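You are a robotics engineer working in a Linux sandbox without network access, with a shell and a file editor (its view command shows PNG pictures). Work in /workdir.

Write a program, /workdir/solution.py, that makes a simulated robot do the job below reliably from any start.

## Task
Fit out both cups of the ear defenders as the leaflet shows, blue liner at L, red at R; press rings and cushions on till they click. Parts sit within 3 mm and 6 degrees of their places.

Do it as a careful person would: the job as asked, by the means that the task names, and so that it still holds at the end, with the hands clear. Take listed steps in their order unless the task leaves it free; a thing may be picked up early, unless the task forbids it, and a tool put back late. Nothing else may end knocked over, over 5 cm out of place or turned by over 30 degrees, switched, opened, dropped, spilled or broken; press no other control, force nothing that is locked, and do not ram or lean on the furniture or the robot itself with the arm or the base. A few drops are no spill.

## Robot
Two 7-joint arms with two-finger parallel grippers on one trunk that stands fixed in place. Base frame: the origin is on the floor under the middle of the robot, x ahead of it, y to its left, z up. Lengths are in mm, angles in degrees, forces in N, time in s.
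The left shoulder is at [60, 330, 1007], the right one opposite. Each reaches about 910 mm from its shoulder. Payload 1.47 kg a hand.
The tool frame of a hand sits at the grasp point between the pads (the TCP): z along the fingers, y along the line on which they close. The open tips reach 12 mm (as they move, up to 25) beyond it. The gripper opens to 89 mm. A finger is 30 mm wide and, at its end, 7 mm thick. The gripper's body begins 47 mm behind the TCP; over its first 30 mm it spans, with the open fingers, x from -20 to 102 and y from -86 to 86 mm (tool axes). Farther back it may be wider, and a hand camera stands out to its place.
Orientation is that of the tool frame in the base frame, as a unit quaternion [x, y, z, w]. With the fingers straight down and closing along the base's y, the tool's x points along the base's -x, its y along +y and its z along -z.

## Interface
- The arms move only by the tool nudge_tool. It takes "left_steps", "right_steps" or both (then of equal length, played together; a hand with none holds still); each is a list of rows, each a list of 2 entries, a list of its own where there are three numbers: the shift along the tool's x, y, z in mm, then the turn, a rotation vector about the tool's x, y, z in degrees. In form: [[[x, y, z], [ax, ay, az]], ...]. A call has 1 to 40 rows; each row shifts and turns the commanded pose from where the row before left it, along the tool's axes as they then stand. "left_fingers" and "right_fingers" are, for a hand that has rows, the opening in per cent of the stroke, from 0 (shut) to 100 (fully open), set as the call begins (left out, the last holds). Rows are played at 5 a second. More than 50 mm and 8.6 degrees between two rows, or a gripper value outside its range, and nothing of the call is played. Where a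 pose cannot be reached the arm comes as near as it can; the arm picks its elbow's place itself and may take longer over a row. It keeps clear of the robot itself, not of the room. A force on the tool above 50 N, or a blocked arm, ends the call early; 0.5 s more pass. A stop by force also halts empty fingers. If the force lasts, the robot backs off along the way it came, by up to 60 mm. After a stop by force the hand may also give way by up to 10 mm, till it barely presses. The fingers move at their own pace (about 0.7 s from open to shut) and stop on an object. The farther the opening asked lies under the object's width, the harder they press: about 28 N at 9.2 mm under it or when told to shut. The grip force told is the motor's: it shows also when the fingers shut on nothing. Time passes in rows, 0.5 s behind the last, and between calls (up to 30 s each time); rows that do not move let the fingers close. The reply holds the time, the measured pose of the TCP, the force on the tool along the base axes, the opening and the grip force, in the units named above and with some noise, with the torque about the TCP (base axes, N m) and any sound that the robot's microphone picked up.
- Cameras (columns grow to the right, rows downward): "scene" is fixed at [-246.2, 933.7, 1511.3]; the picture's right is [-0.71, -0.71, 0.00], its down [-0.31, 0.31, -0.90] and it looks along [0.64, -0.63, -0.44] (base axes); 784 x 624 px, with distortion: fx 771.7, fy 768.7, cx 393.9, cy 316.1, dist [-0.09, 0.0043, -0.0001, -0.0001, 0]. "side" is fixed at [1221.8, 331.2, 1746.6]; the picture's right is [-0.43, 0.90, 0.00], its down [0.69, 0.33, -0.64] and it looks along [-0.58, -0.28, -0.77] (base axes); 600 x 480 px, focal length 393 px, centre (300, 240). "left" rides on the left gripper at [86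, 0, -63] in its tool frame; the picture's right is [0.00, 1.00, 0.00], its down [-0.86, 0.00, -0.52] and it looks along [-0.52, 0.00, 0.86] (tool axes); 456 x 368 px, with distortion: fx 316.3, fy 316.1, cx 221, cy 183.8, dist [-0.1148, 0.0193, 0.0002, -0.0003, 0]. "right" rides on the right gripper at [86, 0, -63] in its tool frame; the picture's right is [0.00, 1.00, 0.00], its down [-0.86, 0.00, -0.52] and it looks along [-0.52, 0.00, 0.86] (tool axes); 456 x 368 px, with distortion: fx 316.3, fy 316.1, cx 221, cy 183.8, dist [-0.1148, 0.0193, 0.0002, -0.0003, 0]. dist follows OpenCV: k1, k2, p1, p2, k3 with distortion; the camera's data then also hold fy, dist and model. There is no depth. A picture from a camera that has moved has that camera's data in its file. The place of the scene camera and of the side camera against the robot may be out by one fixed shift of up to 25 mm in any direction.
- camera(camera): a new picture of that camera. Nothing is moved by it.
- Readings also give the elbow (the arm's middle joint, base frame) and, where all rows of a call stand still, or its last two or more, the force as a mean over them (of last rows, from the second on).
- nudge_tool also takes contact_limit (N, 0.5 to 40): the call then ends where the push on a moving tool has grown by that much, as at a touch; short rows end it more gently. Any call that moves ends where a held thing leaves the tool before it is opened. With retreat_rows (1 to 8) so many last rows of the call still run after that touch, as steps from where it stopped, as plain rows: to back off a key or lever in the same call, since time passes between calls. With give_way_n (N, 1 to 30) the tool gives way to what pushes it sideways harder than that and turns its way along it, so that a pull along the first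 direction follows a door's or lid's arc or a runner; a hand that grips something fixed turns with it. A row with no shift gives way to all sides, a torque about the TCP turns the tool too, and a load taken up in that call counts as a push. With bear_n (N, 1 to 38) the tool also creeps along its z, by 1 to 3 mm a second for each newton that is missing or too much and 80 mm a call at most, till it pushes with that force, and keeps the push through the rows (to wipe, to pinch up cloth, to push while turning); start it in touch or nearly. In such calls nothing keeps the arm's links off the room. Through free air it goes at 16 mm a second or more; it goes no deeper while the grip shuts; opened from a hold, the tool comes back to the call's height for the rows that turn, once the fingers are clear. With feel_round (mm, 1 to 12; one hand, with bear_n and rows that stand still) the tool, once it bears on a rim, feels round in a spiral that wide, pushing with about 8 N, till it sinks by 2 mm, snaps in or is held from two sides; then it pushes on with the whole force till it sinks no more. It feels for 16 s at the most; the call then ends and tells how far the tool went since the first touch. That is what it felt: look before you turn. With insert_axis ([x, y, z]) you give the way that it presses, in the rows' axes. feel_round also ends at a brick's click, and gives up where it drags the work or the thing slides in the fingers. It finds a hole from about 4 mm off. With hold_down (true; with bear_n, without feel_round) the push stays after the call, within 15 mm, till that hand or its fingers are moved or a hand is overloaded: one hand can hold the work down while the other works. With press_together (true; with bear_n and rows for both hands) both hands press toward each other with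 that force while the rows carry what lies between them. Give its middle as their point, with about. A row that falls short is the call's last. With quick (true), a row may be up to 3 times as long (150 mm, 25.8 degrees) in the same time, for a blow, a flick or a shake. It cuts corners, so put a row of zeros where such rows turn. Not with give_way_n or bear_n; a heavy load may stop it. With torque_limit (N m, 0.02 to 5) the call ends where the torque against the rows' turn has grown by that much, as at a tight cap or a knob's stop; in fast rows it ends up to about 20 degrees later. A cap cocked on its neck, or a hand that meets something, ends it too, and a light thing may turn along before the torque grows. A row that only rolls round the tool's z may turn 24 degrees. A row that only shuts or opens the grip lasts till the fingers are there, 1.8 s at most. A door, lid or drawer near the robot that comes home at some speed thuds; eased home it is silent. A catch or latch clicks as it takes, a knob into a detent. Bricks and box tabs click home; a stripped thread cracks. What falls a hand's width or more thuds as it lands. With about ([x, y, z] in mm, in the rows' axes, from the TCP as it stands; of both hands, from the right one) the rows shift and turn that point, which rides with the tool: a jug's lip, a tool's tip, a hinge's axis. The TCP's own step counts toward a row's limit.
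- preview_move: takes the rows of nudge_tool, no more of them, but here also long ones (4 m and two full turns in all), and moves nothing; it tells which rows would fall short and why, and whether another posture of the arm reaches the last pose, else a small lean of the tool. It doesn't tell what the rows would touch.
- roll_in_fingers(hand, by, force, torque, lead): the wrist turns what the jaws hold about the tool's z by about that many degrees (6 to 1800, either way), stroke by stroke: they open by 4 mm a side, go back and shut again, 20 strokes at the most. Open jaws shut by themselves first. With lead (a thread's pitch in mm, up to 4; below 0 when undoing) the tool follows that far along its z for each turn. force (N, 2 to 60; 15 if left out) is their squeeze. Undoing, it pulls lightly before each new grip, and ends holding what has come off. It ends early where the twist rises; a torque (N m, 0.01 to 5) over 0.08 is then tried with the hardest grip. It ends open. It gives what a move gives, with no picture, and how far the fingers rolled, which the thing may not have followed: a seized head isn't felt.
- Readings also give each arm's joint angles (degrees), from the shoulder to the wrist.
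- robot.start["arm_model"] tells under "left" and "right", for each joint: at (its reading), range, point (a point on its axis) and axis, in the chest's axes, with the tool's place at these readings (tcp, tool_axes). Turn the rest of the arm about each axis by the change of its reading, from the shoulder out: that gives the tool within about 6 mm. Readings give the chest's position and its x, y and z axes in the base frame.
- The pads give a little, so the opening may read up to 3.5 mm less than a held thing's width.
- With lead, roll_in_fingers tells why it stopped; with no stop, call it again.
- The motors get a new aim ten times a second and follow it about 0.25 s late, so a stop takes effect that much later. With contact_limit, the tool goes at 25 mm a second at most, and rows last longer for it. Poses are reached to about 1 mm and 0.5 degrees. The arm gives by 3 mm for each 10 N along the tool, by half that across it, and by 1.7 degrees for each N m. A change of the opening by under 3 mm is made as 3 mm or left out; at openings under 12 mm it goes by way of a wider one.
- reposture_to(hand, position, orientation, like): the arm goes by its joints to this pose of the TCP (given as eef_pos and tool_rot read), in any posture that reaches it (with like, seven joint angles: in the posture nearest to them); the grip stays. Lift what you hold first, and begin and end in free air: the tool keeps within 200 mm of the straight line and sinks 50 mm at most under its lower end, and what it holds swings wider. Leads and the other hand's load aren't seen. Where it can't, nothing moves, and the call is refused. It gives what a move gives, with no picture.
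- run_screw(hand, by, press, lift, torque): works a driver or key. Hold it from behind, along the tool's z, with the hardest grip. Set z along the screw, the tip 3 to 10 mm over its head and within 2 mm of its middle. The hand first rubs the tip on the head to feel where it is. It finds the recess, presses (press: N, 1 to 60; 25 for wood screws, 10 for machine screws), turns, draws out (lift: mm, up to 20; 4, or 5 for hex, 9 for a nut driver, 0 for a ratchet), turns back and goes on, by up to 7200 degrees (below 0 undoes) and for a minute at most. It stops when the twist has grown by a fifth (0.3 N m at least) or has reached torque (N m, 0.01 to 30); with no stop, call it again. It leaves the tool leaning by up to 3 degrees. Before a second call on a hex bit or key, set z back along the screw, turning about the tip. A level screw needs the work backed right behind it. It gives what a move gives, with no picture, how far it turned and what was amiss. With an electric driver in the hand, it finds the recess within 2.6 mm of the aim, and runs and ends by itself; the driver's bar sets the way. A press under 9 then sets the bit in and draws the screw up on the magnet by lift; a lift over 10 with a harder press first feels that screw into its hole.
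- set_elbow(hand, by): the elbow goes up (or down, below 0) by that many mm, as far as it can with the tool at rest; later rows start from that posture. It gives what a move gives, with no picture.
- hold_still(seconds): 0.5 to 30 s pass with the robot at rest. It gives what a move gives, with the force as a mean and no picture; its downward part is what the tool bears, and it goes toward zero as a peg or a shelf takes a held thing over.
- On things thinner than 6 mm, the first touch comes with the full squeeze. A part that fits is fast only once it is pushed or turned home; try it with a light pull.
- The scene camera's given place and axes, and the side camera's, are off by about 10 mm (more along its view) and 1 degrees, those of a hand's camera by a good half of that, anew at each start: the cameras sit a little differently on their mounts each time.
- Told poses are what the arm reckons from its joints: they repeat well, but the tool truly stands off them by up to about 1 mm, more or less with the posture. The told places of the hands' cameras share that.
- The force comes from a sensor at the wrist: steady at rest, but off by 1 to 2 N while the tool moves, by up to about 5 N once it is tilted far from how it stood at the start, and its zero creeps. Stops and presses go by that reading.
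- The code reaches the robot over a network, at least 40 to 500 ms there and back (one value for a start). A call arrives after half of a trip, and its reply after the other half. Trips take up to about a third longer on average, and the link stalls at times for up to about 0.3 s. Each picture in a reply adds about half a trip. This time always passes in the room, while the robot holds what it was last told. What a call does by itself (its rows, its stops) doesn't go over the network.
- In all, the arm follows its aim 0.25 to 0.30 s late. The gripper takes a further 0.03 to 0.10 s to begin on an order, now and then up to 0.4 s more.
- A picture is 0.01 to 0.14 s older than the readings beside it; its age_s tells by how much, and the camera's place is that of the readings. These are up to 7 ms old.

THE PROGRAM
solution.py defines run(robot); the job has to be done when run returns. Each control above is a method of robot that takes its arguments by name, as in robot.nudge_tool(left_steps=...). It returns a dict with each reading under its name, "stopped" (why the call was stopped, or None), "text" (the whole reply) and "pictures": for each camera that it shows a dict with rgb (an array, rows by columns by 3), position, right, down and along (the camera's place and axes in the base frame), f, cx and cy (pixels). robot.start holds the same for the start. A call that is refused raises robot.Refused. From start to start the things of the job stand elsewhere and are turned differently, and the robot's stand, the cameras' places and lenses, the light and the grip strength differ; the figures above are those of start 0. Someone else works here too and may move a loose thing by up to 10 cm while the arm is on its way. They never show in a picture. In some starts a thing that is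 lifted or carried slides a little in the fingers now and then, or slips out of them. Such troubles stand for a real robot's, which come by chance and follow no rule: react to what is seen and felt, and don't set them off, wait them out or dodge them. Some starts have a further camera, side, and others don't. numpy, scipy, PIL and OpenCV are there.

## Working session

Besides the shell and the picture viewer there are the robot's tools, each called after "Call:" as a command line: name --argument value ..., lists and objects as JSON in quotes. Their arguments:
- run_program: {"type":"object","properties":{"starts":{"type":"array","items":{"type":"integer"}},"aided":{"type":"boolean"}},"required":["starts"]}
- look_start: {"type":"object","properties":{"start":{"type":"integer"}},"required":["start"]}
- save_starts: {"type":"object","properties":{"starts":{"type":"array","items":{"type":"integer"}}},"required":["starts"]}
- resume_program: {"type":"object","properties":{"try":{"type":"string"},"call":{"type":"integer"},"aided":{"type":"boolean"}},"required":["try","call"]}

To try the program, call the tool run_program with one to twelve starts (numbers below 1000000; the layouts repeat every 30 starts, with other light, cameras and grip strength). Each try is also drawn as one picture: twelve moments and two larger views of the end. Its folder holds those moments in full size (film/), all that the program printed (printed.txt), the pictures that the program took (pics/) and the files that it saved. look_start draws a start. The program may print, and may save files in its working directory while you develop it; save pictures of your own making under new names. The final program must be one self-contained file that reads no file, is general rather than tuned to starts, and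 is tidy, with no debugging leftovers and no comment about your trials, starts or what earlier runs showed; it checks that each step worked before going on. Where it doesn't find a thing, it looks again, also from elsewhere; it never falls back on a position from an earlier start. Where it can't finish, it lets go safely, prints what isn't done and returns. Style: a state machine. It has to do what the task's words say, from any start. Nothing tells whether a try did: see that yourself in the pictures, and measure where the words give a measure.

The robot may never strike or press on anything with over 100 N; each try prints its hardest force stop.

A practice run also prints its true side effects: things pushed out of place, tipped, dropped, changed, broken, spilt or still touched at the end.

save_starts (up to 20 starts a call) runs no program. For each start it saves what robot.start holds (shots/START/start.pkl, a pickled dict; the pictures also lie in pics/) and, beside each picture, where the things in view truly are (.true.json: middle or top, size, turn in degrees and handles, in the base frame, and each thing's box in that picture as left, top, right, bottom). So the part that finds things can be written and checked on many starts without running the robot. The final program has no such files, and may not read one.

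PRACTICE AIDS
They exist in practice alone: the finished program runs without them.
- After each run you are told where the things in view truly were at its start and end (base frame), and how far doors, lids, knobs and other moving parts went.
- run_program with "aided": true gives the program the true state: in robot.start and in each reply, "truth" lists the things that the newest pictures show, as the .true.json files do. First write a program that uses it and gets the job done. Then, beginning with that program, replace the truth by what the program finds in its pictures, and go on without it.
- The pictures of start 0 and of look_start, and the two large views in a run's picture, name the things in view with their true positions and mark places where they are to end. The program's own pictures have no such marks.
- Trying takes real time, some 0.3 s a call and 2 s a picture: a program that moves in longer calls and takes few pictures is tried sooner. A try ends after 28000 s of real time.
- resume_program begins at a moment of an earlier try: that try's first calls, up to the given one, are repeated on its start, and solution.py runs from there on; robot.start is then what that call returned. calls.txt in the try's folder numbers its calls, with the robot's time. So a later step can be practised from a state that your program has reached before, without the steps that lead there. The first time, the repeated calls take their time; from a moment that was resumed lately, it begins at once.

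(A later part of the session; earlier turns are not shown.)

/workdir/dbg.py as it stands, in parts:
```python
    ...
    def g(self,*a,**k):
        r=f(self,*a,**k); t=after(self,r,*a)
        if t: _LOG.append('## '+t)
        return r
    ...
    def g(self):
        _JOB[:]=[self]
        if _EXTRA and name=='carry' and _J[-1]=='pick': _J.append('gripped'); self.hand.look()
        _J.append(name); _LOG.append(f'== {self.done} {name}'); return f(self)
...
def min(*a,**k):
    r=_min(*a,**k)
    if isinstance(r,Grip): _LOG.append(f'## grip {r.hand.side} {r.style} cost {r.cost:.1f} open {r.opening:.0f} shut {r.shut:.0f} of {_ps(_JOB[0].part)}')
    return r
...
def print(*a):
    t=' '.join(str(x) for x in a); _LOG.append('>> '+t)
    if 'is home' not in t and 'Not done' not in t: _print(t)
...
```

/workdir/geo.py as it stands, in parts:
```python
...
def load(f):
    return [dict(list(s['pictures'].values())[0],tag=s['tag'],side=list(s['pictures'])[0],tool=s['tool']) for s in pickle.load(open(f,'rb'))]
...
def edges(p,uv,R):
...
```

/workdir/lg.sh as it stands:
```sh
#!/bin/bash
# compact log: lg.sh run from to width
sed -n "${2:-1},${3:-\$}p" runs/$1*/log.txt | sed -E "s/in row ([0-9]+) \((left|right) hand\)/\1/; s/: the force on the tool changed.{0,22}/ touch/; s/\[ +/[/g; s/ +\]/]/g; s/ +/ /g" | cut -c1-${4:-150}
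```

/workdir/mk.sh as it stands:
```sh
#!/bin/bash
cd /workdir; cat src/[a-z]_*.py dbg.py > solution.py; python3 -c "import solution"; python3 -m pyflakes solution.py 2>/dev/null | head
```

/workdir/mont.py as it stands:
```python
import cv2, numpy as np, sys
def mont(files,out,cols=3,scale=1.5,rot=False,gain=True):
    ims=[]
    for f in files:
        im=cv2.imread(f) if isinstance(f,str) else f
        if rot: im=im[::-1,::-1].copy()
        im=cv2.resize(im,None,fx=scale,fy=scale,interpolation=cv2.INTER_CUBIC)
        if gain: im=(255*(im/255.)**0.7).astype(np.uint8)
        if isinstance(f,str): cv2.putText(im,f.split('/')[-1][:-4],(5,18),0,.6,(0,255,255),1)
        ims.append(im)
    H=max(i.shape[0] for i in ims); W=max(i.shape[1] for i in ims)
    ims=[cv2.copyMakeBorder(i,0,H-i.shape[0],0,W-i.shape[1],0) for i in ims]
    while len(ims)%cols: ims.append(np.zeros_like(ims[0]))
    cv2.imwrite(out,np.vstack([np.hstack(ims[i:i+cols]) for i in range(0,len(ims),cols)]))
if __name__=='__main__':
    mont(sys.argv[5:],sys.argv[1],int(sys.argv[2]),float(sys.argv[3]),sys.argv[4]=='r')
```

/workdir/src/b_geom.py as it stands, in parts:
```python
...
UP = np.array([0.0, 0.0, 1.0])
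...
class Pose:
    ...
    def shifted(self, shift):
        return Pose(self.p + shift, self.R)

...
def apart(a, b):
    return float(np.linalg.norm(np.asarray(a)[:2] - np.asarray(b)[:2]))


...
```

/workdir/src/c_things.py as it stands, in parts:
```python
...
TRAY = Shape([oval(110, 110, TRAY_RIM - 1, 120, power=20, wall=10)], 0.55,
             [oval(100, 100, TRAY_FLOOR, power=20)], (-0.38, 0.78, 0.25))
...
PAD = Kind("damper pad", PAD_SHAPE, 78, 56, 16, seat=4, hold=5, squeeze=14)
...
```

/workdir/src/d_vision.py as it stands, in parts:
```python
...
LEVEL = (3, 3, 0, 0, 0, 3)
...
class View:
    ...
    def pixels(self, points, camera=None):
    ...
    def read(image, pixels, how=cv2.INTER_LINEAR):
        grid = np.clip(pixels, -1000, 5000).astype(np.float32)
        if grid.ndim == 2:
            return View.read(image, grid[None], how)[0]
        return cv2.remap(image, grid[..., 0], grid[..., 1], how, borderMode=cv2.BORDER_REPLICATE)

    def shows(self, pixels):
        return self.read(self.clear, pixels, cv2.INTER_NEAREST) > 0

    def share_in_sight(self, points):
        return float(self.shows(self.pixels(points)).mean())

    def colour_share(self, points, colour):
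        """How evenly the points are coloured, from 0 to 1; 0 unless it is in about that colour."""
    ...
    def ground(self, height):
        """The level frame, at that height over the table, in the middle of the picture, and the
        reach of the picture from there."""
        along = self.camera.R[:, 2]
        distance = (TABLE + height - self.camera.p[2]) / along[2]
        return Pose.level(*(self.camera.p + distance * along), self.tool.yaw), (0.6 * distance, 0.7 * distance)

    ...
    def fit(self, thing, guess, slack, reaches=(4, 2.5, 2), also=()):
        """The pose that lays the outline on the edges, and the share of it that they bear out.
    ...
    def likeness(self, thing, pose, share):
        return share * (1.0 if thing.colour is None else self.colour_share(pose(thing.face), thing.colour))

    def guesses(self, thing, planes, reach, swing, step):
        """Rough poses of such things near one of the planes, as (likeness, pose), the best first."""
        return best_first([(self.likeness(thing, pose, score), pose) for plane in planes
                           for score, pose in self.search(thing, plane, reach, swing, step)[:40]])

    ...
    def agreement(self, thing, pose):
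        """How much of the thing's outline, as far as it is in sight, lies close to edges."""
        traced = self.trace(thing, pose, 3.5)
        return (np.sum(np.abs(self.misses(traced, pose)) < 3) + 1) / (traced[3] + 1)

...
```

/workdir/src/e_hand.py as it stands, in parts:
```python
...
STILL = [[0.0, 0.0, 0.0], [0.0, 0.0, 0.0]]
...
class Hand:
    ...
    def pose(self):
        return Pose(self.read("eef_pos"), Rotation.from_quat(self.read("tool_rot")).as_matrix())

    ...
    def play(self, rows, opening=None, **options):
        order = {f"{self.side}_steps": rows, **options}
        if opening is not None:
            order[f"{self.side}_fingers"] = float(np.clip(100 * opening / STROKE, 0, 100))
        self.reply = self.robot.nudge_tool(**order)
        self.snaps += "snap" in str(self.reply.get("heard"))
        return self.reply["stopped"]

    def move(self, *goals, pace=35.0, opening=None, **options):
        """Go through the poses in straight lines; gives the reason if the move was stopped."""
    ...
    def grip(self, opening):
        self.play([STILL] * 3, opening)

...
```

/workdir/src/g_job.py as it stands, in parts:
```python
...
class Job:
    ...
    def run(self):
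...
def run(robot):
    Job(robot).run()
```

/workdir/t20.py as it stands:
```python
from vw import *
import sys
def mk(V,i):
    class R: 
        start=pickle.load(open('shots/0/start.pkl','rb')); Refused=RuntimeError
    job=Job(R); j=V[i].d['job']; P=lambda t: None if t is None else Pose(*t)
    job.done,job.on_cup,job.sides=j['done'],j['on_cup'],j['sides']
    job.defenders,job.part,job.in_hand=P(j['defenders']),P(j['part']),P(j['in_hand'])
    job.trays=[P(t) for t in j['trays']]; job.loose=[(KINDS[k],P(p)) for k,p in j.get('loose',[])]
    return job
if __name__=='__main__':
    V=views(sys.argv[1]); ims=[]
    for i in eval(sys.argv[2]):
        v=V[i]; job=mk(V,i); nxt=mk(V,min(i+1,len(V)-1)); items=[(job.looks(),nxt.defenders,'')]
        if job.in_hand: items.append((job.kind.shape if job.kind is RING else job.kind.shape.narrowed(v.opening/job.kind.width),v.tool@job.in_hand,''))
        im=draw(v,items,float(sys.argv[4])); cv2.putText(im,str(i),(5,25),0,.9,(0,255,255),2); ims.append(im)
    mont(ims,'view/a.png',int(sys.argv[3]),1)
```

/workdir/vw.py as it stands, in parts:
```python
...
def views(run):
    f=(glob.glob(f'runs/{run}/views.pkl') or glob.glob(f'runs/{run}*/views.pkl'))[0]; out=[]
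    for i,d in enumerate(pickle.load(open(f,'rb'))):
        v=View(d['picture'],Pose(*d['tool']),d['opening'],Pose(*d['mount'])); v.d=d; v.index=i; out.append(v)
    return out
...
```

```bash
cd /workdir && ./lg.sh 020_start53 176 400 170 | grep -v -E '^## stock' | cut -c1-140 | grep -E '##|==|picture|STOP|>>| n3 o[0-9]+ ' 
```

```text
## grip left ('sides', 0, 16, 0) cost 11.2 open 65 shut 40 of [662.8 217.8 754.] y12.6 t0.0
 picture 34
## near m0.80 [662.9 217.7 754.] y12.4 t0.0 d [0.1 -0.1 0.] [0. 0. -0.2]
 222 l n3 o40 [678.8 221.2 758.4] y12 l20 op40.8 g9.5 F[1 0 0] j[28 37 -18 106 5 21 23] e243 
== 0 put_down
## free place [661.1 218.9 754.]
 227 l n4 [677.9 219.8 768.9] y-0 l20 op38.7 g0.7 F[0 -1 1] j[21 34 -11 108 5 19 9] e265 STOP 4: the held thing left the tool; the commanded
## GO FAILED [-0.8 0.9 0.7] [-0.1 -0. -0.1]
== 0 recover
== 0 search_part
 picture 35
== 0 choose_part
== 0 approach
 picture 36
== 0 pick
## grip left ('sides', -15, -8, 0) cost 11.9 open 71 shut 44 of [663.3 214.7 754.] y6.4 t0.0
 picture 37
## near m0.69 [662.8 214.7 754.] y6.7 t0.0 d [-0.4 0.1 0.] [0. 0. 0.3]
 247 l n3 o44 [653.8 215.8 759.9] y-8 l20 op48.0 g0.1 F[1 -1 0] j[16 31 -4 114 4 15 0] e281 
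 249 l n3 o71 [652.4 215.3 764.1] y-8 l20 op70.7 g0.0 F[1 -1 0] j[16 32 -4 114 4 15 0] e281 
== 0 approach
 picture 38
== 0 pick
## grip left ('sides', 15, -8, 0) cost 11.9 open 71 shut 44 of [663.3 214.5 754.] y1.7 t0.0
 picture 39
## near m0.61 [663.3 214.5 754.] y1.8 t0.0 d [0. -0. 0.] [0. 0. 0.1]
 266 l n3 o44 [655.2 211.5 760.1] y17 l20 op41.3 g18.0 F[0 0 4] j[31 34 -19 111 0 20 34] e239 
== 0 put_down
## free place [654.6 212.9 754.]
 267 l n3 [655.2 211.8 768.2] y17 l20 op46.1 g10.1 F[1 0 0] j[32 33 -20 111 0 21 34] e240 STOP 3: the held thing left the tool; the commande
== 0 recover
== 0 search_part
 picture 40
== 0 choose_part
== 0 approach
 picture 41
== 0 pick
## grip left ('sides', -15, 4, 0) cost 12.5 open 69 shut 43 of [659. 212. 754.] y7.5 t0.0
 picture 42
## near m0.47 [658.4 211.7 754.] y7.4 t0.0 d [-0.6 -0.2 0.] [0. 0. -0.1]
 289 l n3 o43 [662.3 212.2 760.1] y-8 l20 op46.1 g0.0 F[1 -1 0] j[18 33 -6 112 5 16 1] e274 
 291 l n3 o69 [660.6 212.1 764.2] y-8 l20 op69.6 g0.0 F[1 0 0] j[18 33 -6 112 5 16 1] e274 
== 0 approach
 picture 43
== 0 pick
## grip left ('sides', 15, 4, 0) cost 12.5 open 69 shut 43 of [658.6 211.8 754.] y6.4 t0.0
 picture 44
## near m0.58 [658.3 211.7 754.] y6.6 t0.0 d [-0.3 -0. 0.] [0. 0. 0.3]
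 308 l n3 o43 [661.2 212.2 759.] y22 l20 op47.2 g1.4 F[1 -1 0] j[33 36 -22 109 1 22 38] e231 
== 0 put_down
## free place [658.1 212.9 754.]
 309 l n3 [661.8 212.1 770.] y22 l20 op43.2 g0.1 F[1 0 2] j[34 34 -23 109 0 22 38] e232 STOP 3: the held thing left the tool; the commanded 
== 0 recover
== 0 search_part
 picture 45
== 0 choose_part
== 0 approach
 picture 46
== 0 pick
## grip left ('sides', 0, 4, 3) cost 13.1 open 67 shut 42 of [661.4 211.7 754.] y9.3 t0.0
 picture 47
## near m0.61 [661. 211.5 754.] y9.1 t0.0 d [-0.4 -0.1 0.] [0. 0. -0.3]
 330 l n3 o42 [664.8 211.7 761.8] y9 l20 op43.5 g11.5 F[1 -1 1] j[28 34 -17 110 4 19 21] e245 
== 0 put_down
## free place [658.1 212.9 754.]
 336 l n3 o67 [660.6 211.9 766.6] y0 l20 op67.2 g0.1 F[1 -1 0] j[23 33 -11 112 4 16 10] e262 
== 0 find_defenders
 picture 48
## defenders [669.3 7.3 750.] y9.2 t0.0 {'L': 1, 'R': -1}
== 0 arrange
== 0 choose_part
 picture 49
## near m0.46 [670.1 6.9 750.] y9.4 t0.0 d [0.7 -0.6 0.] [0. 0. 0.2]
>> Stopped: 'approach' fails again and again.
>> Not done: damper pad at L, damper pad at R, blue liner at L, red liner at R, clamp ring at L, clamp ring at R, cushion at L, cushion at R
```

```bash
cd /workdir && for d in runs/019_* runs/020_*; do echo -n "$(basename $d): "; awk '/^== /{st=$3; k=$2} st=="pick" && / n3 o[0-9]+ /{line=$0} /^== /{if(line!="" && ($3=="carry"||$3=="put_down")){ match(line,/ o[0-9]+ /); a=substr(line,RSTART+1,RLENGTH-2); match(line,/op[0-9.]+ g[0-9.]+/); printf "%s:%s/%s  ", k,a,substr(line,RSTART+2,RLENGTH-2)}; line=""}' $d/log.txt; echo; done
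```

```text
019_start42: 0:o42/44.1 g4.2  1:o42/44.1 g4.3  2:o45/45.6 g1.8  3:o45/45.6 g2.2  4:o54/63.9 g25.7  4:o54/63.9 g26.2  5:o54/63.9 g25.4  6:o56/58.5 g6.6  7:o56/57.9 g6.9  
019_start43: 0:o42/45.7 g15.2  1:o42/43.9 g5.1  2:o45/45.7 g2.0  3:o45/45.7 g1.8  4:o54/64.1 g25.6  5:o54/64.1 g26.6  6:o56/58.3 g6.6  7:o56/58.3 g6.8  
019_start44: 0:o42/44.1 g4.4  1:o42/44.1 g5.1  2:o45/45.5 g2.4  3:o45/45.5 g1.8  4:o54/64.1 g25.7  5:o54/64.1 g25.7  6:o56/58.3 g6.8  7:o56/58.3 g7.0  
019_start45: 0:o42/43.9 g4.2  1:o42/43.9 g4.0  2:o45/45.5 g2.1  3:o45/45.5 g2.3  4:o54/63.9 g25.8  5:o54/63.9 g26.2  6:o56/58.0 g7.9  7:o56/58.0 g7.5  7:o56/68.1 g27.8  7:o56/58.0 g7.1  
019_start46: 0:o42/42.4 g6.2  0:o42/43.6 g4.7  1:o42/43.9 g4.5  2:o45/45.6 g1.8  3:o45/45.6 g2.1  4:o54/64.0 g26.9  5:o54/64.0 g26.2  6:o56/57.6 g7.5  7:o56/58.0 g7.0  
019_start47: 0:o42/44.2 g4.4  1:o42/43.5 g4.6  2:o45/46.1 g2.1  3:o45/45.4 g2.0  4:o54/64.0 g24.1  4:o54/64.0 g25.6  5:o54/64.0 g25.2  6:o56/58.2 g6.6  7:o56/58.2 g6.7  
019_start48: 0:o42/44.1 g4.6  1:o42/43.5 g4.3  2:o45/45.6 g1.8  3:o45/45.6 g1.7  4:o54/64.0 g25.9  5:o54/64.0 g26.0  6:o56/58.3 g6.7  6:o56/58.3 g7.0  7:o56/58.3 g6.7  7:o56/58.3 g7.6  
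019_start49: 0:o42/44.1 g4.7  1:o42/44.1 g4.6  2:o45/45.6 g2.1  2:o42/43.7 g2.3  2:o45/45.6 g1.8  3:o45/45.6 g2.1  4:o54/64.0 g26.1  5:o54/64.0 g25.9  6:o56/58.1 g6.9  7:o56/58.5 g6.7  
020_start50: 0:o42/44.0 g4.0  1:o42/43.5 g4.8  2:o45/45.5 g2.4  3:o45/45.5 g2.0  
020_start51: 0:o42/43.8 g5.1  1:o42/44.1 g4.5  2:o45/45.5 g1.9  3:o45/44.1 g2.5  4:o54/64.0 g26.0  5:o54/64.0 g25.9  6:o56/58.4 g7.5  7:o56/57.7 g7.5  
020_start52: 0:o42/44.0 g5.0  1:o42/44.0 g4.7  2:o45/45.6 g1.8  3:o45/45.6 g2.0  4:o54/63.9 g26.4  5:o54/63.9 g24.2  6:o56/58.5 g7.2  7:o56/58.5 g7.4  
020_start53: 0:o42/42.4 g7.8  0:o42/42.9 g6.3  0:o42/43.5 g4.4  0:o40/38.7 g21.1  0:o40/40.8 g9.5  0:o44/41.3 g18.0  0:o43/47.2 g1.4  0:o42/43.5 g11.5  
020_start54: 0:o42/43.9 g4.7  1:o42/43.9 g4.6  2:o45/45.6 g2.1  3:o45/45.6 g2.4  4:o54/63.9 g26.5  5:o54/63.9 g25.7  6:o56/58.5 g7.4  7:o56/58.1 g6.4  
020_start55: 0:o42/44.1 g5.3  1:o42/44.1 g4.2  2:o45/45.6 g2.3  3:o45/45.6 g2.0  4:o54/64.0 g26.6  5:o54/64.0 g25.5  6:o56/57.6 g8.1  7:o56/58.0 g6.3  
020_start56: 0:o42/43.9 g4.7  1:o42/43.9 g4.6  2:o45/45.6 g1.9  3:o45/45.6 g2.6  4:o54/64.0 g25.5  5:o54/64.0 g26.4  6:o56/58.4 g6.8  7:o56/58.4 g7.5  
020_start57: 0:o42/43.9 g4.3  1:o42/43.7 g4.8  2:o45/45.5 g2.4  3:o45/45.5 g1.2  4:o54/64.0 g26.0  5:o54/64.0 g25.8  6:o56/58.8 g7.0  7:o56/58.5 g7.1  
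```

```bash
cd /workdir && for d in runs/019_* runs/020_*; do echo -n "$(basename $d): "; awk '/^== /{st=$3; k=$2; first=1; next} st=="carry" && / n[0-9]+ /{ match($0,/op[0-9.]+ g[0-9.]+/); if(first) printf "%s:%s  ", k,substr($0,RSTART+2,RLENGTH-2); first=0}' $d/log.txt; echo; done; python3 t20.py 020_start53 "[15,16,19,20,27,28]" 3 1.0
```

```text
019_start42: 0:44.1 g4.5  1:44.1 g4.7  2:45.6 g2.4  3:45.6 g2.1  4:63.9 g25.9  4:63.9 g26.4  5:63.9 g25.4  6:58.5 g6.5  7:57.9 g7.1  
019_start43: 0:43.6 g4.2  1:43.9 g4.7  2:45.7 g1.4  3:45.7 g1.8  4:64.1 g25.7  5:64.1 g25.9  6:58.0 g7.0  7:58.0 g7.3  
019_start44: 0:44.1 g4.5  1:44.1 g4.3  2:45.5 g1.8  3:45.5 g2.0  4:64.1 g25.7  5:64.1 g26.3  6:58.3 g6.0  7:58.3 g5.8  
019_start45: 0:43.9 g4.4  1:43.9 g4.6  2:45.5 g1.9  3:45.5 g1.4  4:63.9 g25.7  5:63.9 g25.7  6:58.0 g6.9  7:58.0 g6.8  7:68.1 g27.7  7:58.0 g6.6  
019_start46: 0:42.0 g0.0  0:43.6 g4.7  1:43.6 g4.7  2:45.6 g1.8  3:45.6 g1.9  4:64.0 g26.4  5:64.0 g26.6  6:57.6 g7.2  7:58.0 g6.9  
019_start47: 0:44.2 g4.2  1:43.5 g4.3  2:46.1 g1.9  3:45.4 g1.6  4:64.0 g23.9  4:64.0 g25.3  5:64.0 g25.6  6:58.2 g6.5  7:58.2 g6.3  
019_start48: 0:44.1 g5.0  1:43.5 g4.4  2:45.6 g2.1  3:45.6 g1.4  4:64.0 g25.6  5:64.0 g25.3  6:58.3 g6.6  6:58.0 g6.6  7:58.0 g6.8  7:58.0 g6.6  
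019_start49: 0:44.1 g4.3  1:43.7 g4.2  2:45.6 g1.6  2:45.6 g2.0  3:45.6 g2.6  4:64.0 g25.5  5:64.0 g25.7  6:58.1 g7.0  7:58.1 g6.9  
020_start50: 0:44.0 g4.4  1:43.5 g4.9  2:45.5 g1.8  3:45.5 g1.8  
020_start51: 0:43.8 g4.0  1:44.1 g4.1  2:45.5 g1.8  3:44.1 g2.0  4:64.0 g26.4  5:64.0 g25.8  6:58.1 g6.2  7:58.1 g6.6  
020_start52: 0:44.0 g4.3  1:44.0 g4.9  2:45.6 g1.7  3:45.6 g1.6  4:63.9 g25.3  5:63.9 g24.2  6:58.0 g7.0  7:58.0 g6.3  
020_start53: 0:41.6 g0.0  0:41.9 g0.1  
020_start54: 0:43.9 g4.2  1:43.9 g4.2  2:45.6 g2.3  3:45.6 g1.6  4:63.9 g26.1  5:63.9 g25.5  6:58.1 g7.0  7:58.1 g6.5  
020_start55: 0:44.1 g4.8  1:44.1 g4.1  2:45.6 g1.9  3:45.6 g2.2  4:64.0 g26.5  5:64.0 g25.6  6:58.0 g6.2  7:58.0 g6.4  
020_start56: 0:43.9 g4.6  1:43.9 g4.8  2:45.6 g1.5  3:45.6 g1.8  4:64.0 g25.9  5:64.0 g26.5  6:58.4 g6.0  7:58.4 g6.7  
020_start57: 0:43.9 g4.7  1:43.7 g4.7  2:45.5 g2.2  3:45.5 g1.5  4:64.0 g26.0  5:64.0 g25.6  6:58.5 g6.5  7:58.5 g6.1  
```

View /workdir/view/a.png

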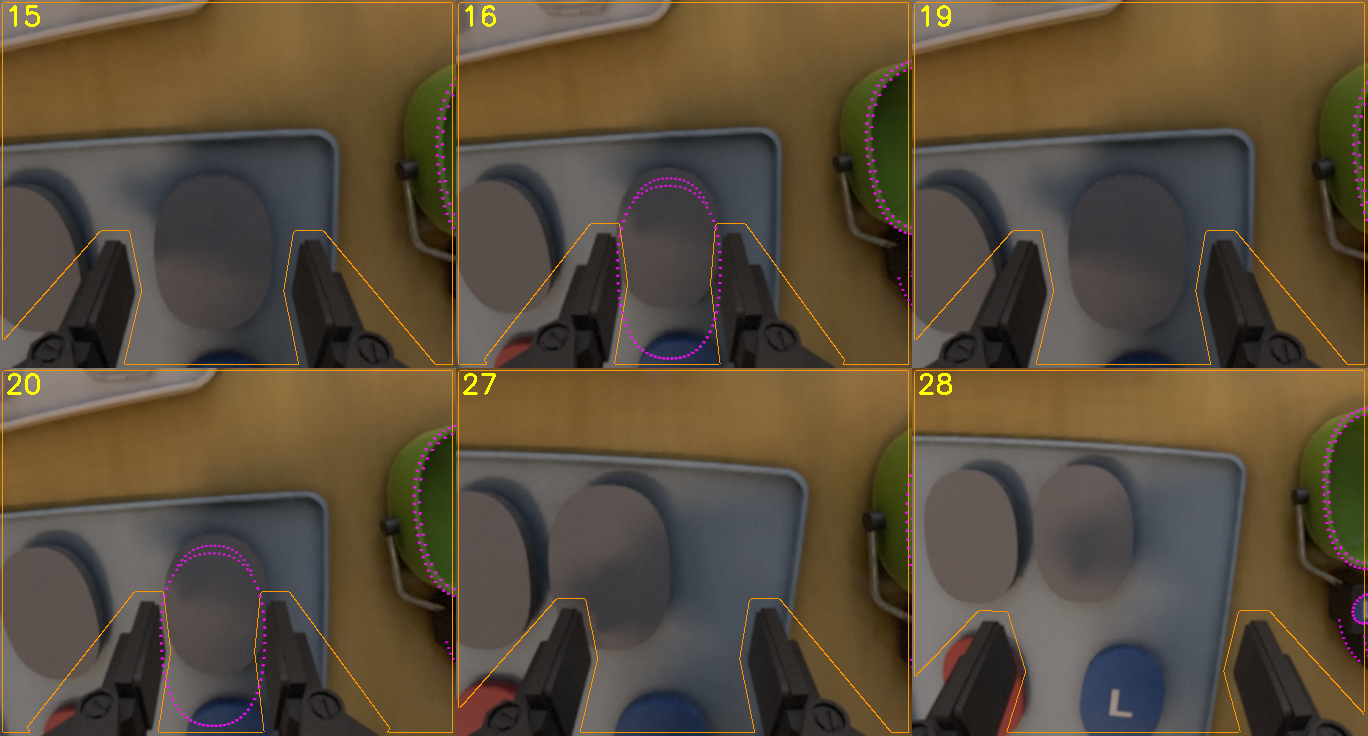

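```bash
cd /workdir && cat runs/020_start53/printed.txt | head -30; ls runs/020_start53; for d in runs/019_* runs/020_*; do echo -n "$(basename $d): "; awk '/^== /{st=$3; k=$2} st=="pick" && k<2 && / n3 o[0-9]+ /{line=$0} /^== /{if(line!="" && ($3=="carry"||$3=="put_down")){ print line}; line=""}' $d/log.txt | sed -E 's/ +/ /g' | cut -c1-75 | head -2 | tr '\n' '|'; echo; done
```

```text
Stopped: 'approach' fails again and again.
calls.txt
film
film.png
log.txt
pics
printed.txt
solution.py
views.pkl
019_start42:  128 l n3 o42 [710.9 357.6 759. ] y-2 l20 op44.1 g4.2 F[0 0 2] j[ 2 38 -5 1| 175 l n3 o42 [709.9 450. 759.9] y4 l20 op44.1 g4.3 F[0 0 2] j[ -4 40 -7 99|
019_start43:  116 l n3 o42 [676.5 281.4 759.1] y-4 l20 op45.7 g15.2 F[0 0 0] j[ -2 34 6 | 155 l n3 o42 [678.8 373.9 760.3] y3 l20 op43.9 g5.1 F[0 0 1] j[ -8 34 4 11|
019_start44:  111 l n3 o42 [749.5 179.5 759.4] y3 l20 op44.1 g4.4 F[ 0 -1 1] j[14 48 -2 | 149 l n3 o42 [740.6 272.1 759.2] y9 l20 op44.1 g5.1 F[ 0 -1 1] j[ 9 44 -4 |
019_start45:  127 l n3 o42 [776.9 309. 760. ] y2 l20 op43.9 g4.2 F[0 1 2] j[ 4 50 -3 81 | 168 l n3 o42 [768.7 402.4 759.7] y9 l20 op43.9 g4.0 F[0 1 2] j[-2 49 -4 83|
019_start46:  111 l n3 o42 [705.2 258.2 759.1] y-3 l21 op42.4 g6.2 F[0 0 0] j[ 16 38 -10| 132 l n3 o42 [705.3 258.1 759.9] y-3 l20 op43.6 g4.7 F[ 0 -1 1] j[ 15 38 -|
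019_start47:  121 l n3 o42 [776.6 278.4 759.3] y-0 l20 op44.2 g4.4 F[0 0 1] j[ 0 50 6 80| 168 l n3 o42 [771.5 371.1 760.1] y7 l20 op43.5 g4.6 F[0 0 1] j[-6 49 4 83 |
019_start48:  120 l n3 o42 [748.1 167.3 759.3] y-6 l20 op44.1 g4.6 F[ 0 -1 1] j[ 10 48 5| 194 l n3 o42 [725.9 212.7 759.8] y6 l20 op43.5 g4.3 F[0 0 1] j[ 12 43 -2 9|
019_start49:  96 l n3 o42 [725.8 173. 760. ] y-7 l20 op44.1 g4.7 F[0 0 2] j[ 5 44 10 91 | 141 l n3 o42 [731.4 265.4 760.7] y0 l20 op44.1 g4.6 F[0 0 3] j[ 0 42 6 95 |
020_start50:  118 l n3 o42 [689. 211.8 759.4] y-7 l20 op44.0 g4.0 F[-1 0 1] j[ 16 37 -6 | 158 l n3 o42 [693.9 305.3 759.9] y1 l20 op43.5 g4.8 F[0 0 1] j[ 9 36 -7 10|
020_start51:  122 l n3 o42 [689.5 272.5 760. ] y-3 l20 op43.8 g5.1 F[ 0 -1 1] j[ -8 36 1| 164 l n3 o42 [689.1 366.7 759.2] y4 l20 op44.1 g4.5 F[ 0 -1 2] j[-15 36 12|
020_start52:  134 l n3 o42 [724. 309.7 759.5] y-4 l20 op44.0 g5.0 F[1 0 1] j[-5 40 7 98 | 182 l n3 o42 [724.8 402.5 759.2] y4 l20 op44.0 g4.7 F[1 0 1] j[-10 41 4 97|
020_start53:  100 l n3 o42 [654.3 210.8 758.8] y-7 l20 op42.4 g7.8 F[ 0 -1 0] j[ 25 32 -| 123 l n3 o42 [653.6 212.1 758.8] y-7 l19 op42.9 g6.3 F[ 1 -1 0] j[ 23 32 -|
020_start54:  113 l n3 o42 [749.9 249.1 759.8] y-9 l20 op43.9 g4.7 F[0 0 2] j[ -5 46 14 | 154 l n3 o42 [760.3 341.5 759.6] y-2 l19 op43.9 g4.6 F[0 0 1] j[ -9 47 10 |
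020_start55:  120 l n3 o42 [670.3 281.2 760.4] y-5 l20 op44.1 g5.3 F[-1 0 2] j[ 6 32 -1 | 162 l n3 o42 [674.4 374. 759.2] y2 l20 op44.1 g4.2 F[0 0 1] j[ -1 33 -3 11|
020_start56:  114 l n3 o42 [654.8 158.6 760.3] y-3 l20 op43.9 g4.7 F[0 0 2] j[ 26 34 -10| 152 l n3 o42 [654.4 251. 759.6] y4 l20 op43.9 g4.6 F[0 0 0] j[ 20 31 -11 1|
020_start57:  90 l n3 o42 [639.7 185.6 760.1] y-11 l20 op43.9 g4.3 F[-1 0 1] j[ 17 30 -3| 130 l n3 o42 [654.9 276.8 759.8] y-5 l30 op43.7 g4.8 F[0 0 1] j[ 7 29 -1 1|
```

```bash
cd /workdir && cat > x4.py <<'E'
def exp(job):
    hand=job.hand
    for sq,hold in ((14,5),(11,5),(8,5),(14,3),(14,7),(17,5),(11,3),(14,5)):
        object.__setattr__(PAD,'squeeze',sq); object.__setattr__(PAD,'hold',hold)
        _LOG.append(f'== VARIANT {sq} {hold}')
        job.tried=[]; st=job.approach
        for _ in range(6):
            st=st()
            if st.__name__ in('carry','put_down'): break
        else: continue
        for _ in range(3): hand.play([STILL])
        hand.move(hand.pose.shifted(UP*25),pace=12)
        for _ in range(2): hand.play([STILL])
        hand.move(hand.pose.shifted(-UP*24),pace=12)
        hand.grip(67); job.in_hand=None
    return None
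E
python3 res.py 020_start53 14 x4.py
```

```text
resume 020_start53 call 37
```

Call:
resume_program --try "020_start53" --call 37

```text
start 53: the program ran to its end; ended at 297 s after 135 calls; force stops 0; side effects: none; picture: runs/021_start53/film.png
truly, at the start (base frame, mm): ear defenders middle [656.0, 5.0, 768.0], turned -81.0 degrees; damper pad middle [668.0, 304.0, 762.0], turned -90.0 degrees; cup liner middle [558.0, 217.0, 759.0], turned -97.0 degrees; damper pad middle [662.0, 210.0, 762.0], turned -97.0 degrees; cup liner middle [564.0, 311.0, 759.0], turned -91.0 degrees; clamp ring middle [661.0, -225.0, 762.0], turned -87.0 degrees; ear cushion middle [555.0, -225.0, 763.0], turned -92.0 degrees; clamp ring middle [661.0, -321.0, 762.0], turned -92.0 degrees; ear cushion middle [555.0, -321.0, 763.0], turned -88.0 degrees; foam tray middle [613.0, 260.0, 755.0], turned -94.0 degrees; cushion tray middle [608.0, -273.0, 755.0], turned -90.0 degrees; case lid middle [803.0, 242.0, 769.0], turned to -0.0 degrees (shut 0.0, open 170.0); spare case middle [803.0, 242.0, 759.0], turned -96.0 degrees
truly, at the end (base frame, mm): ear defenders middle [656.0, 5.0, 768.0], turned -81.0 degrees; damper pad middle [668.0, 304.0, 762.0], turned -90.0 degrees; cup liner middle [559.0, 217.0, 759.0], turned -97.0 degrees; damper pad middle [672.0, 209.0, 762.0], turned -94.0 degrees; cup liner middle [565.0, 311.0, 759.0], turned -91.0 degrees; clamp ring middle [661.0, -225.0, 762.0], turned -87.0 degrees; ear cushion middle [555.0, -225.0, 763.0], turned -92.0 degrees; clamp ring middle [661.0, -321.0, 762.0], turned -92.0 degrees; ear cushion middle [555.0, -321.0, 763.0], turned -88.0 degrees; foam tray middle [613.0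, 260.0, 755.0], turned -94.0 degrees; case lid middle [803.0, 242.0, 769.0], turned to -0.0 degrees (shut 0.0, open 170.0); spare case middle [803.0, 242.0, 759.0], turned -96.0 degrees; case lid middle [804.0, 322.0, 769.0], turned to -0.0 degrees (shut 0.0, open 170.0); spare case middle [804.0, 322.0, 759.0], turned -83.0 degrees; sorting tray middle [830.0, 280.0, 761.0], turned -88.0 degrees; case lid middle [855.0, 235.0, 769.0], turned to -0.0 degrees (shut 0.0, open 170.0)
truly, parts that move: case lid turns from 0 (shut) to 170 (open) degrees: -0 at the start, -0 to -0 on the way, -0 at the end; case lid turns from 0 (shut) to 170 (open) degrees: -0 at the start, -0 to -0 on the way, -0 at the end; case lid turns from 0 (shut) to 170 (open) degrees: -0 at the start, -0 to -0 on the way, -0 at the end; case lid turns from 0 (shut) to 170 (open) degrees: -0 at the start, -0 to -0 on the way, -0 at the end; case lid turns from 0 (shut) to 170 (open) degrees: -0 at the start, -0 to -0 on the way, -0 at the end
```

```bash
cd /workdir && cat > x4.sh <<'E'
awk '/VARIANT/{printf "\n%s %s: ",$3,$4} / n1 | n3 o4| n3 o3| n[45]  \[/{ match($0,/op[0-9.]+ g[0-9.]+/); a=substr($0,RSTART+2,RLENGTH-2); match($0,/ 7[0-9][0-9]\.[0-9]? *\] y/); printf "%s/%s%s | ", substr($0,RSTART+1,5),a,($0~/STOP/?"S":"")}' runs/$1*/log.txt; echo
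E
bash x4.sh 021_start53; tail -3 runs/021_start53/log.txt
```

```text
14 5: 758.8/42.9 g6.2 | 759.5/46.7 g10.3S | 759.1/43.5 g4.5 | 759.1/43.5 g4.3 | 783.7/43.5 g4.4 | 783.7/43.5 g4.3 | 
11 5: 759.6/44.0 g4.8 | 759.5/44.0 g4.8 | 759.5/44.0 g4.9 | 759.5/44.0 g5.0 | 782.9/43.5 g4.6 | 782.9/43.5 g4.5 | 
8 5: 759.6/49.3 g2.2 | 759.5/49.3 g1.5 | 759.5/49.3 g2.3 | 759.5/49.3 g2.4 | 783.8/49.3 g1.8 | 783.8/49.3 g2.1 | 
14 3: 757.4/44.0 g4.5 | 757.4/44.0 g3.9 | 757.4/44.0 g4.7 | 757.4/44.0 g4.5 | 781.5/44.0 g4.5 | 781.5/44.0 g4.2 | 
14 7: 761.3/43.2 g7.4 | 761.9/43.2 g10.3 | 761.9/45.6 g3.8 | 761.5/43.2 g9.3 | 785.7/42.4 g0.2 | 785.7/42.4 g0.1 | 
17 5: 759.9/42.9 g13.2 | 760.2/40.3 g8.0 | 760.2/40.8 g7.2 | 760.3/40.8 g6.7 | 784.5/40.8 g6.9 | 784.6/40.8 g6.6 | 
11 3: 757.8/46.7 g3.1 | 757.8/46.7 g3.2 | 757.8/46.7 g3.2 | 757.8/46.7 g3.1 | 781.7/46.4 g3.1 | 781.7/46.4 g2.8 | 
14 5: 759.2/42.9 g8.0 | 759.4/37.6 g14.7 | 759.3/38.4 g14.5 | 759.8/43.2 g8.0S | 785. /43.5 g3.5 | 785.1/43.5 g4.0 | 
  295 l n4   [661.  210.2 765.2] y-4 l21 op43.2 g5.4 F[ 0 -1  6] j[ 25  32 -13 112  13  16  -1] e256  
  297 l n3 o67  [659.6 210.4 769.3] y-4 l21 op66.9 g0.1 F[1 0 0] j[ 25  32 -13 112  13  16  -1] e256  
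cpu 13
```

```bash
cd /workdir && ./mk.sh; cat dev.py | head -30; cat > t26.py <<'E'
from t20 import *
V=views('020_start50')
for i in (6,11,12):
    v=V[i]; planes,reach=[v.ground(0)[0]],v.ground(0)[1]
    g=v.guesses(TRAY,planes,reach,45,2.0)[:6]
    for s,p in g:
        q,sh=v.fit(TRAY,p,LEVEL)
        pix=v.pixels(q(TRAY.face)); t=v.read(v.tints,pix)[v.shows(pix)]
        print(i,round(s,2),q.p,round(q.yaw,1),round(sh,2),v.colour_share(q(TRAY.face),TRAY.colour),np.median(t,axis=0).round(2),v.share_in_sight(q(TRAY.edges[:,:3])))
E
python3 t26.py; python3 vw.py 020_start50 "[6,11]" 2 1.2
```

```text
import pickle, glob, json, time
exec(''.join(open(f).read() for f in sorted(glob.glob('/workdir/src/[a-z]_*.py'))))
from mont import mont
np.set_printoptions(precision=1,suppress=True,linewidth=170)
def draw(v,items,scale=1.0):
    im=cv2.resize(v.rgb[...,::-1].astype(np.uint8),None,fx=scale,fy=scale,interpolation=cv2.INTER_CUBIC)
    c=cv2.resize(v.clear,im.shape[1::-1]); im[cv2.Canny(c,10,20)>0]=(0,120,255)
    for th,pose,txt in items:
        for u in v.pixels(pose(th.contours(pose.inverse()(v.camera.p)).reshape(-1,3))): cv2.circle(im,tuple(np.rint(((u+.5)*scale-.5)*16).astype(int)),8,(255,0,255),-1,cv2.LINE_AA,4)
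        u=v.pixels(pose.p[None])[0]*scale; cv2.putText(im,txt,(int(u[0])-30,int(u[1])),0,.45,(0,255,255),1)
    return im
6 0.75 [ 642.4 -302.4  750. ] 4.3 0.88 0.8888888888888888 [-0.3  0.7  0.2] 0.9833333333333333
6 0.5 [ 627.  -303.5  750. ] 4.5 0.59 0.9444444444444444 [-0.3  0.7  0.2] 0.9583333333333334
6 0.39 [ 619.3 -304.2  750. ] 4.4 0.54 0.7361111111111112 [-0.3  0.7  0.2] 0.95
6 0.26 [ 666.1 -300.4  750. ] 4.6 0.54 0.5694444444444444 [-0.3  0.7  0.1] 1.0
6 0.26 [ 675.8 -299.6  750. ] 4.7 0.55 0.5694444444444444 [-0.3  0.7  0.1] 1.0
6 0.22 [ 640.1 -273.4  750. ] 4.6 0.47 0.4722222222222222 [-0.2  0.6  0.2] 1.0
11 0.81 [ 643.6 -305.1  750. ] 4.8 0.6 0.9027777777777778 [-0.3  0.7  0.2] 1.0
11 0.39 [ 622.  -306.8  750. ] 1.3 0.47 0.6944444444444444 [-0.3  0.7  0.2] 1.0
11 0.39 [ 628.3 -304.6  750. ] 5.0 0.4 0.7222222222222222 [-0.3  0.7  0.2] 1.0
11 0.27 [ 671.8 -302.2  750. ] 4.2 0.4 0.5833333333333334 [-0.3  0.7  0.2] 1.0
11 0.27 [ 747.3 -294.1  750. ] 5.2 0.32 0.76 [-0.3  0.7  0.2] 0.6833333333333333
11 0.26 [ 677.6 -300.2  750. ] 4.9 0.42 0.5694444444444444 [-0.3  0.7  0.2] 1.0
12 0.53 [647.3 261.  750. ] -2.9 0.63 1.0 [-0.4  0.8  0.2] 0.35833333333333334
12 0.31 [630.6 261.4 750. ] -2.3 0.42 0.9565217391304348 [-0.4  0.8  0.2] 0.3333333333333333
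12 0.21 [600.8 262.1 750. ] -1.9 0.23 0.9 [-0.4  0.8  0.2] 0.30833333333333335
12 0.19 [671.9 257.4 750. ] -3.0 0.33 0.6129032258064516 [-0.4  0.8  0.2] 0.4083333333333333
12 0.17 [713.  257.8 750. ] -3.1 0.47 0.5263157894736842 [-0.4  0.8  0.1] 0.475
12 0.13 [705.3 256.  750. ] -4.4 0.37 0.5 [-0.4  0.8  0.1] 0.4583333333333333
```

View /workdir/view/a.png

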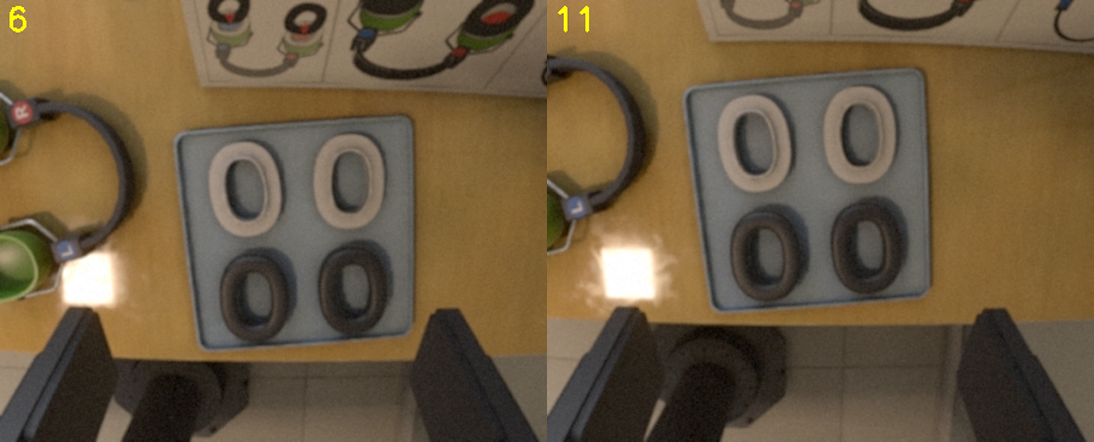

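```bash
cd /workdir && ls shots/0 shots/0/pics | head -20; python3 - <<'E'
import json
d=json.load(open('/workdir/shots/20/pics/000_scene.true.json'))
t=d['things'] if isinstance(d,dict) else d
print([x for x in t if 'tray' in x['name']])
E
cat > t27.py <<'E'
from t20 import *
from multiprocessing import Pool
def truth(s):
    out={}
    for f in glob.glob(f'shots/{s%30}/pics/*.true.json'):
        d=json.load(open(f)); t=d['things'] if isinstance(d,dict) else d
        for x in t:
            if x['name'] in('foam tray','cushion tray'): out[x['name']]=x['centre']
    return list(out.values())
def one(run):
    s=int(run.split('start')[1]); T=truth(s); out=[]
    for i,v in enumerate(views(run)):
        if v.tool.p[2]<960 or i in (0,6): continue
        planes,reach=[v.ground(0)[0]],v.ground(0)[1]
        g=v.guesses(TRAY,planes,reach,45,2.0)[:1]
        for sc,p in g:
            q,sh=v.fit(TRAY,p,LEVEL)
            if v.share_in_sight(q(TRAY.edges[:,:3]))<0.7: continue
            out.append((run,i,sc,v.likeness(TRAY,q,sh),v.agreement(TRAY,q),min(apart(t,p.p) for t in T),min(apart(t,q.p) for t in T)))
    return out
runs=[r.split('/')[1] for r in sorted(glob.glob('runs/01[5-9]_*')+glob.glob('runs/020_*')) if glob.glob(r+'/views.pkl')]
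R=sum(Pool(8).map(one,runs),[])
good=[r for r in R if r[6]<6]; bad=[r for r in R if r[6]>=6]
np.set_printoptions(precision=2)
print(len(good),len(bad)); G=np.array([r[2:] for r in good]); print(np.percentile(G,[0,5,50,95,100],axis=0))
for r in sorted(bad,key=lambda r:-r[2])[:12]: print(r[:2],np.array(r[2:]))
for r in sorted(good,key=lambda r:r[2])[:5]: print('g',r[:2],np.array(r[2:]))
E
time python3 t27.py
```

```text
shots/0:
pics
start.pkl

shots/0/pics:
000_left.json
000_left.png
000_left.true.json
000_right.json
000_right.png
000_right.true.json
000_scene.json
000_scene.png
000_scene.true.json
000_side.json
000_side.png
000_side.true.json
[]
Still running in the background as job /tmp/bash_jobs.1000/b9666240ce16 (pid 6365).
```

```bash
cd /workdir && kill -- -$(cat /tmp/bash_jobs.1000/b9666240ce16/pid); nproc; head -c 900 truth_all.txt; grep -l "foam tray" shots/20/pics/*; python3 - <<'E'
import json,glob
for f in glob.glob('/workdir/shots/20/pics/*.true.json'):
    d=json.load(open(f)); t=d['things'] if isinstance(d,dict) else d
    print(f,[x for x in t if 'tray' in x['name']])
E
```

```text
2
--- 0 ['scene', 'right', 'left', 'side'] [382.0, 568.7, 1080.5] [386.6, -255.0, 1104.9] [0.0, 0.1, 1006.9]
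    clamp ring [751.0, -413.0, 762.0] [64.0, 86.0, 16.0] -92.0 [754.0, 769.0] 
    clamp ring [751.0, -317.0, 762.0] [64.0, 86.0, 16.0] -87.0 [754.0, 769.0] 
    cup liner [652.0, 163.0, 759.0] [56.0, 78.0, 10.0] -104.0 [754.0, 764.0] 
    cup liner [671.0, 255.0, 759.0] [56.0, 78.0, 10.0] -98.0 [754.0, 764.0] 
    damper pad [754.0, 142.0, 762.0] [56.0, 78.0, 16.0] -104.0 [754.0, 770.0] 
    damper pad [773.0, 234.0, 762.0] [56.0, 78.0, 16.0] -97.0 [754.0, 770.0] 
    ear cushion [645.0, -413.0, 763.0] [68.0, 90.0, 18.0] -88.0 [754.0, 772.0] 
    ear cushion [645.0, -317.0, 763.0] [68.0, 90.0, 18.0] -92.0 [754.0, 772.0] 
    ear defenders [758.0, -75.0, 768.0] [210.0, 193.0, 36.0] -82.0 [750.0, 786.0] 
--- 1 ['scene', 'right', 'left', 'side'] [348.2, 608.2, 1042.6] [435.9, -156.0, /workdir/shots/20/pics/000_side.true.json []
/workdir/shots/20/pics/000_scene.true.json []
/workdir/shots/20/pics/000_right.true.json []
/workdir/shots/20/pics/000_left.true.json []
```

```bash
cd /workdir && python3 - <<'E'
import re
s=open('t27.py').read()
a=s.index('def truth'); b=s.index('def one')
s=s[:a]+'''def truth(s):
    P={}
    for f in glob.glob(f'shots/{s%30}/pics/*.true.json'):
        d=json.load(open(f)); t=d['things'] if isinstance(d,dict) else d
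        for x in t:
            if x['name'] in('clamp ring','ear cushion','cup liner','damper pad'): P[tuple(x['centre'])]=x['name'] in('clamp ring','ear cushion')
    out=[[p for p,k in P.items() if k==kk] for kk in (0,1)]
    return [np.mean(o,axis=0) for o in out if len(o)==4]
'''+s[b:]
s=s.replace("R=sum(Pool(8).map(one,runs),[])","R=sum(map(one,runs),[])").replace("out=[]\n    for i,v","out=[]\n    if len(T)<2: return out\n    for i,v")
s=s.replace("glob.glob('runs/01[5-9]_*')","glob.glob('runs/01[79]_*')")
open('t27.py','w').write(s)
E
time timeout 500 python3 t27.py
```

```text
55 2
[[0.7  0.5  0.96 0.13 0.21]
 [0.75 0.6  1.   0.39 0.23]
 [0.86 0.82 1.   1.05 0.66]
 [0.96 0.97 1.   2.15 2.12]
 [0.97 1.   1.   3.05 2.56]]
('019_start45', 63) [ 0.76  0.75  1.   32.42 32.79]
('020_start50', 14) [  0.12   0.16   0.75 109.31 109.22]
g ('017_start105', 93) [0.7  0.73 0.97 0.81 0.47]
g ('017_start105', 63) [0.72 0.79 1.   1.62 1.34]
g ('019_start48', 11) [0.74 0.9  1.   1.61 0.44]
g ('017_start104', 11) [0.76 0.84 1.   1.16 1.19]
g ('017_start105', 32) [0.76 0.74 1.   1.76 0.66]
real	0m48.635s
user	0m45.576s
sys	0m1.103s
```

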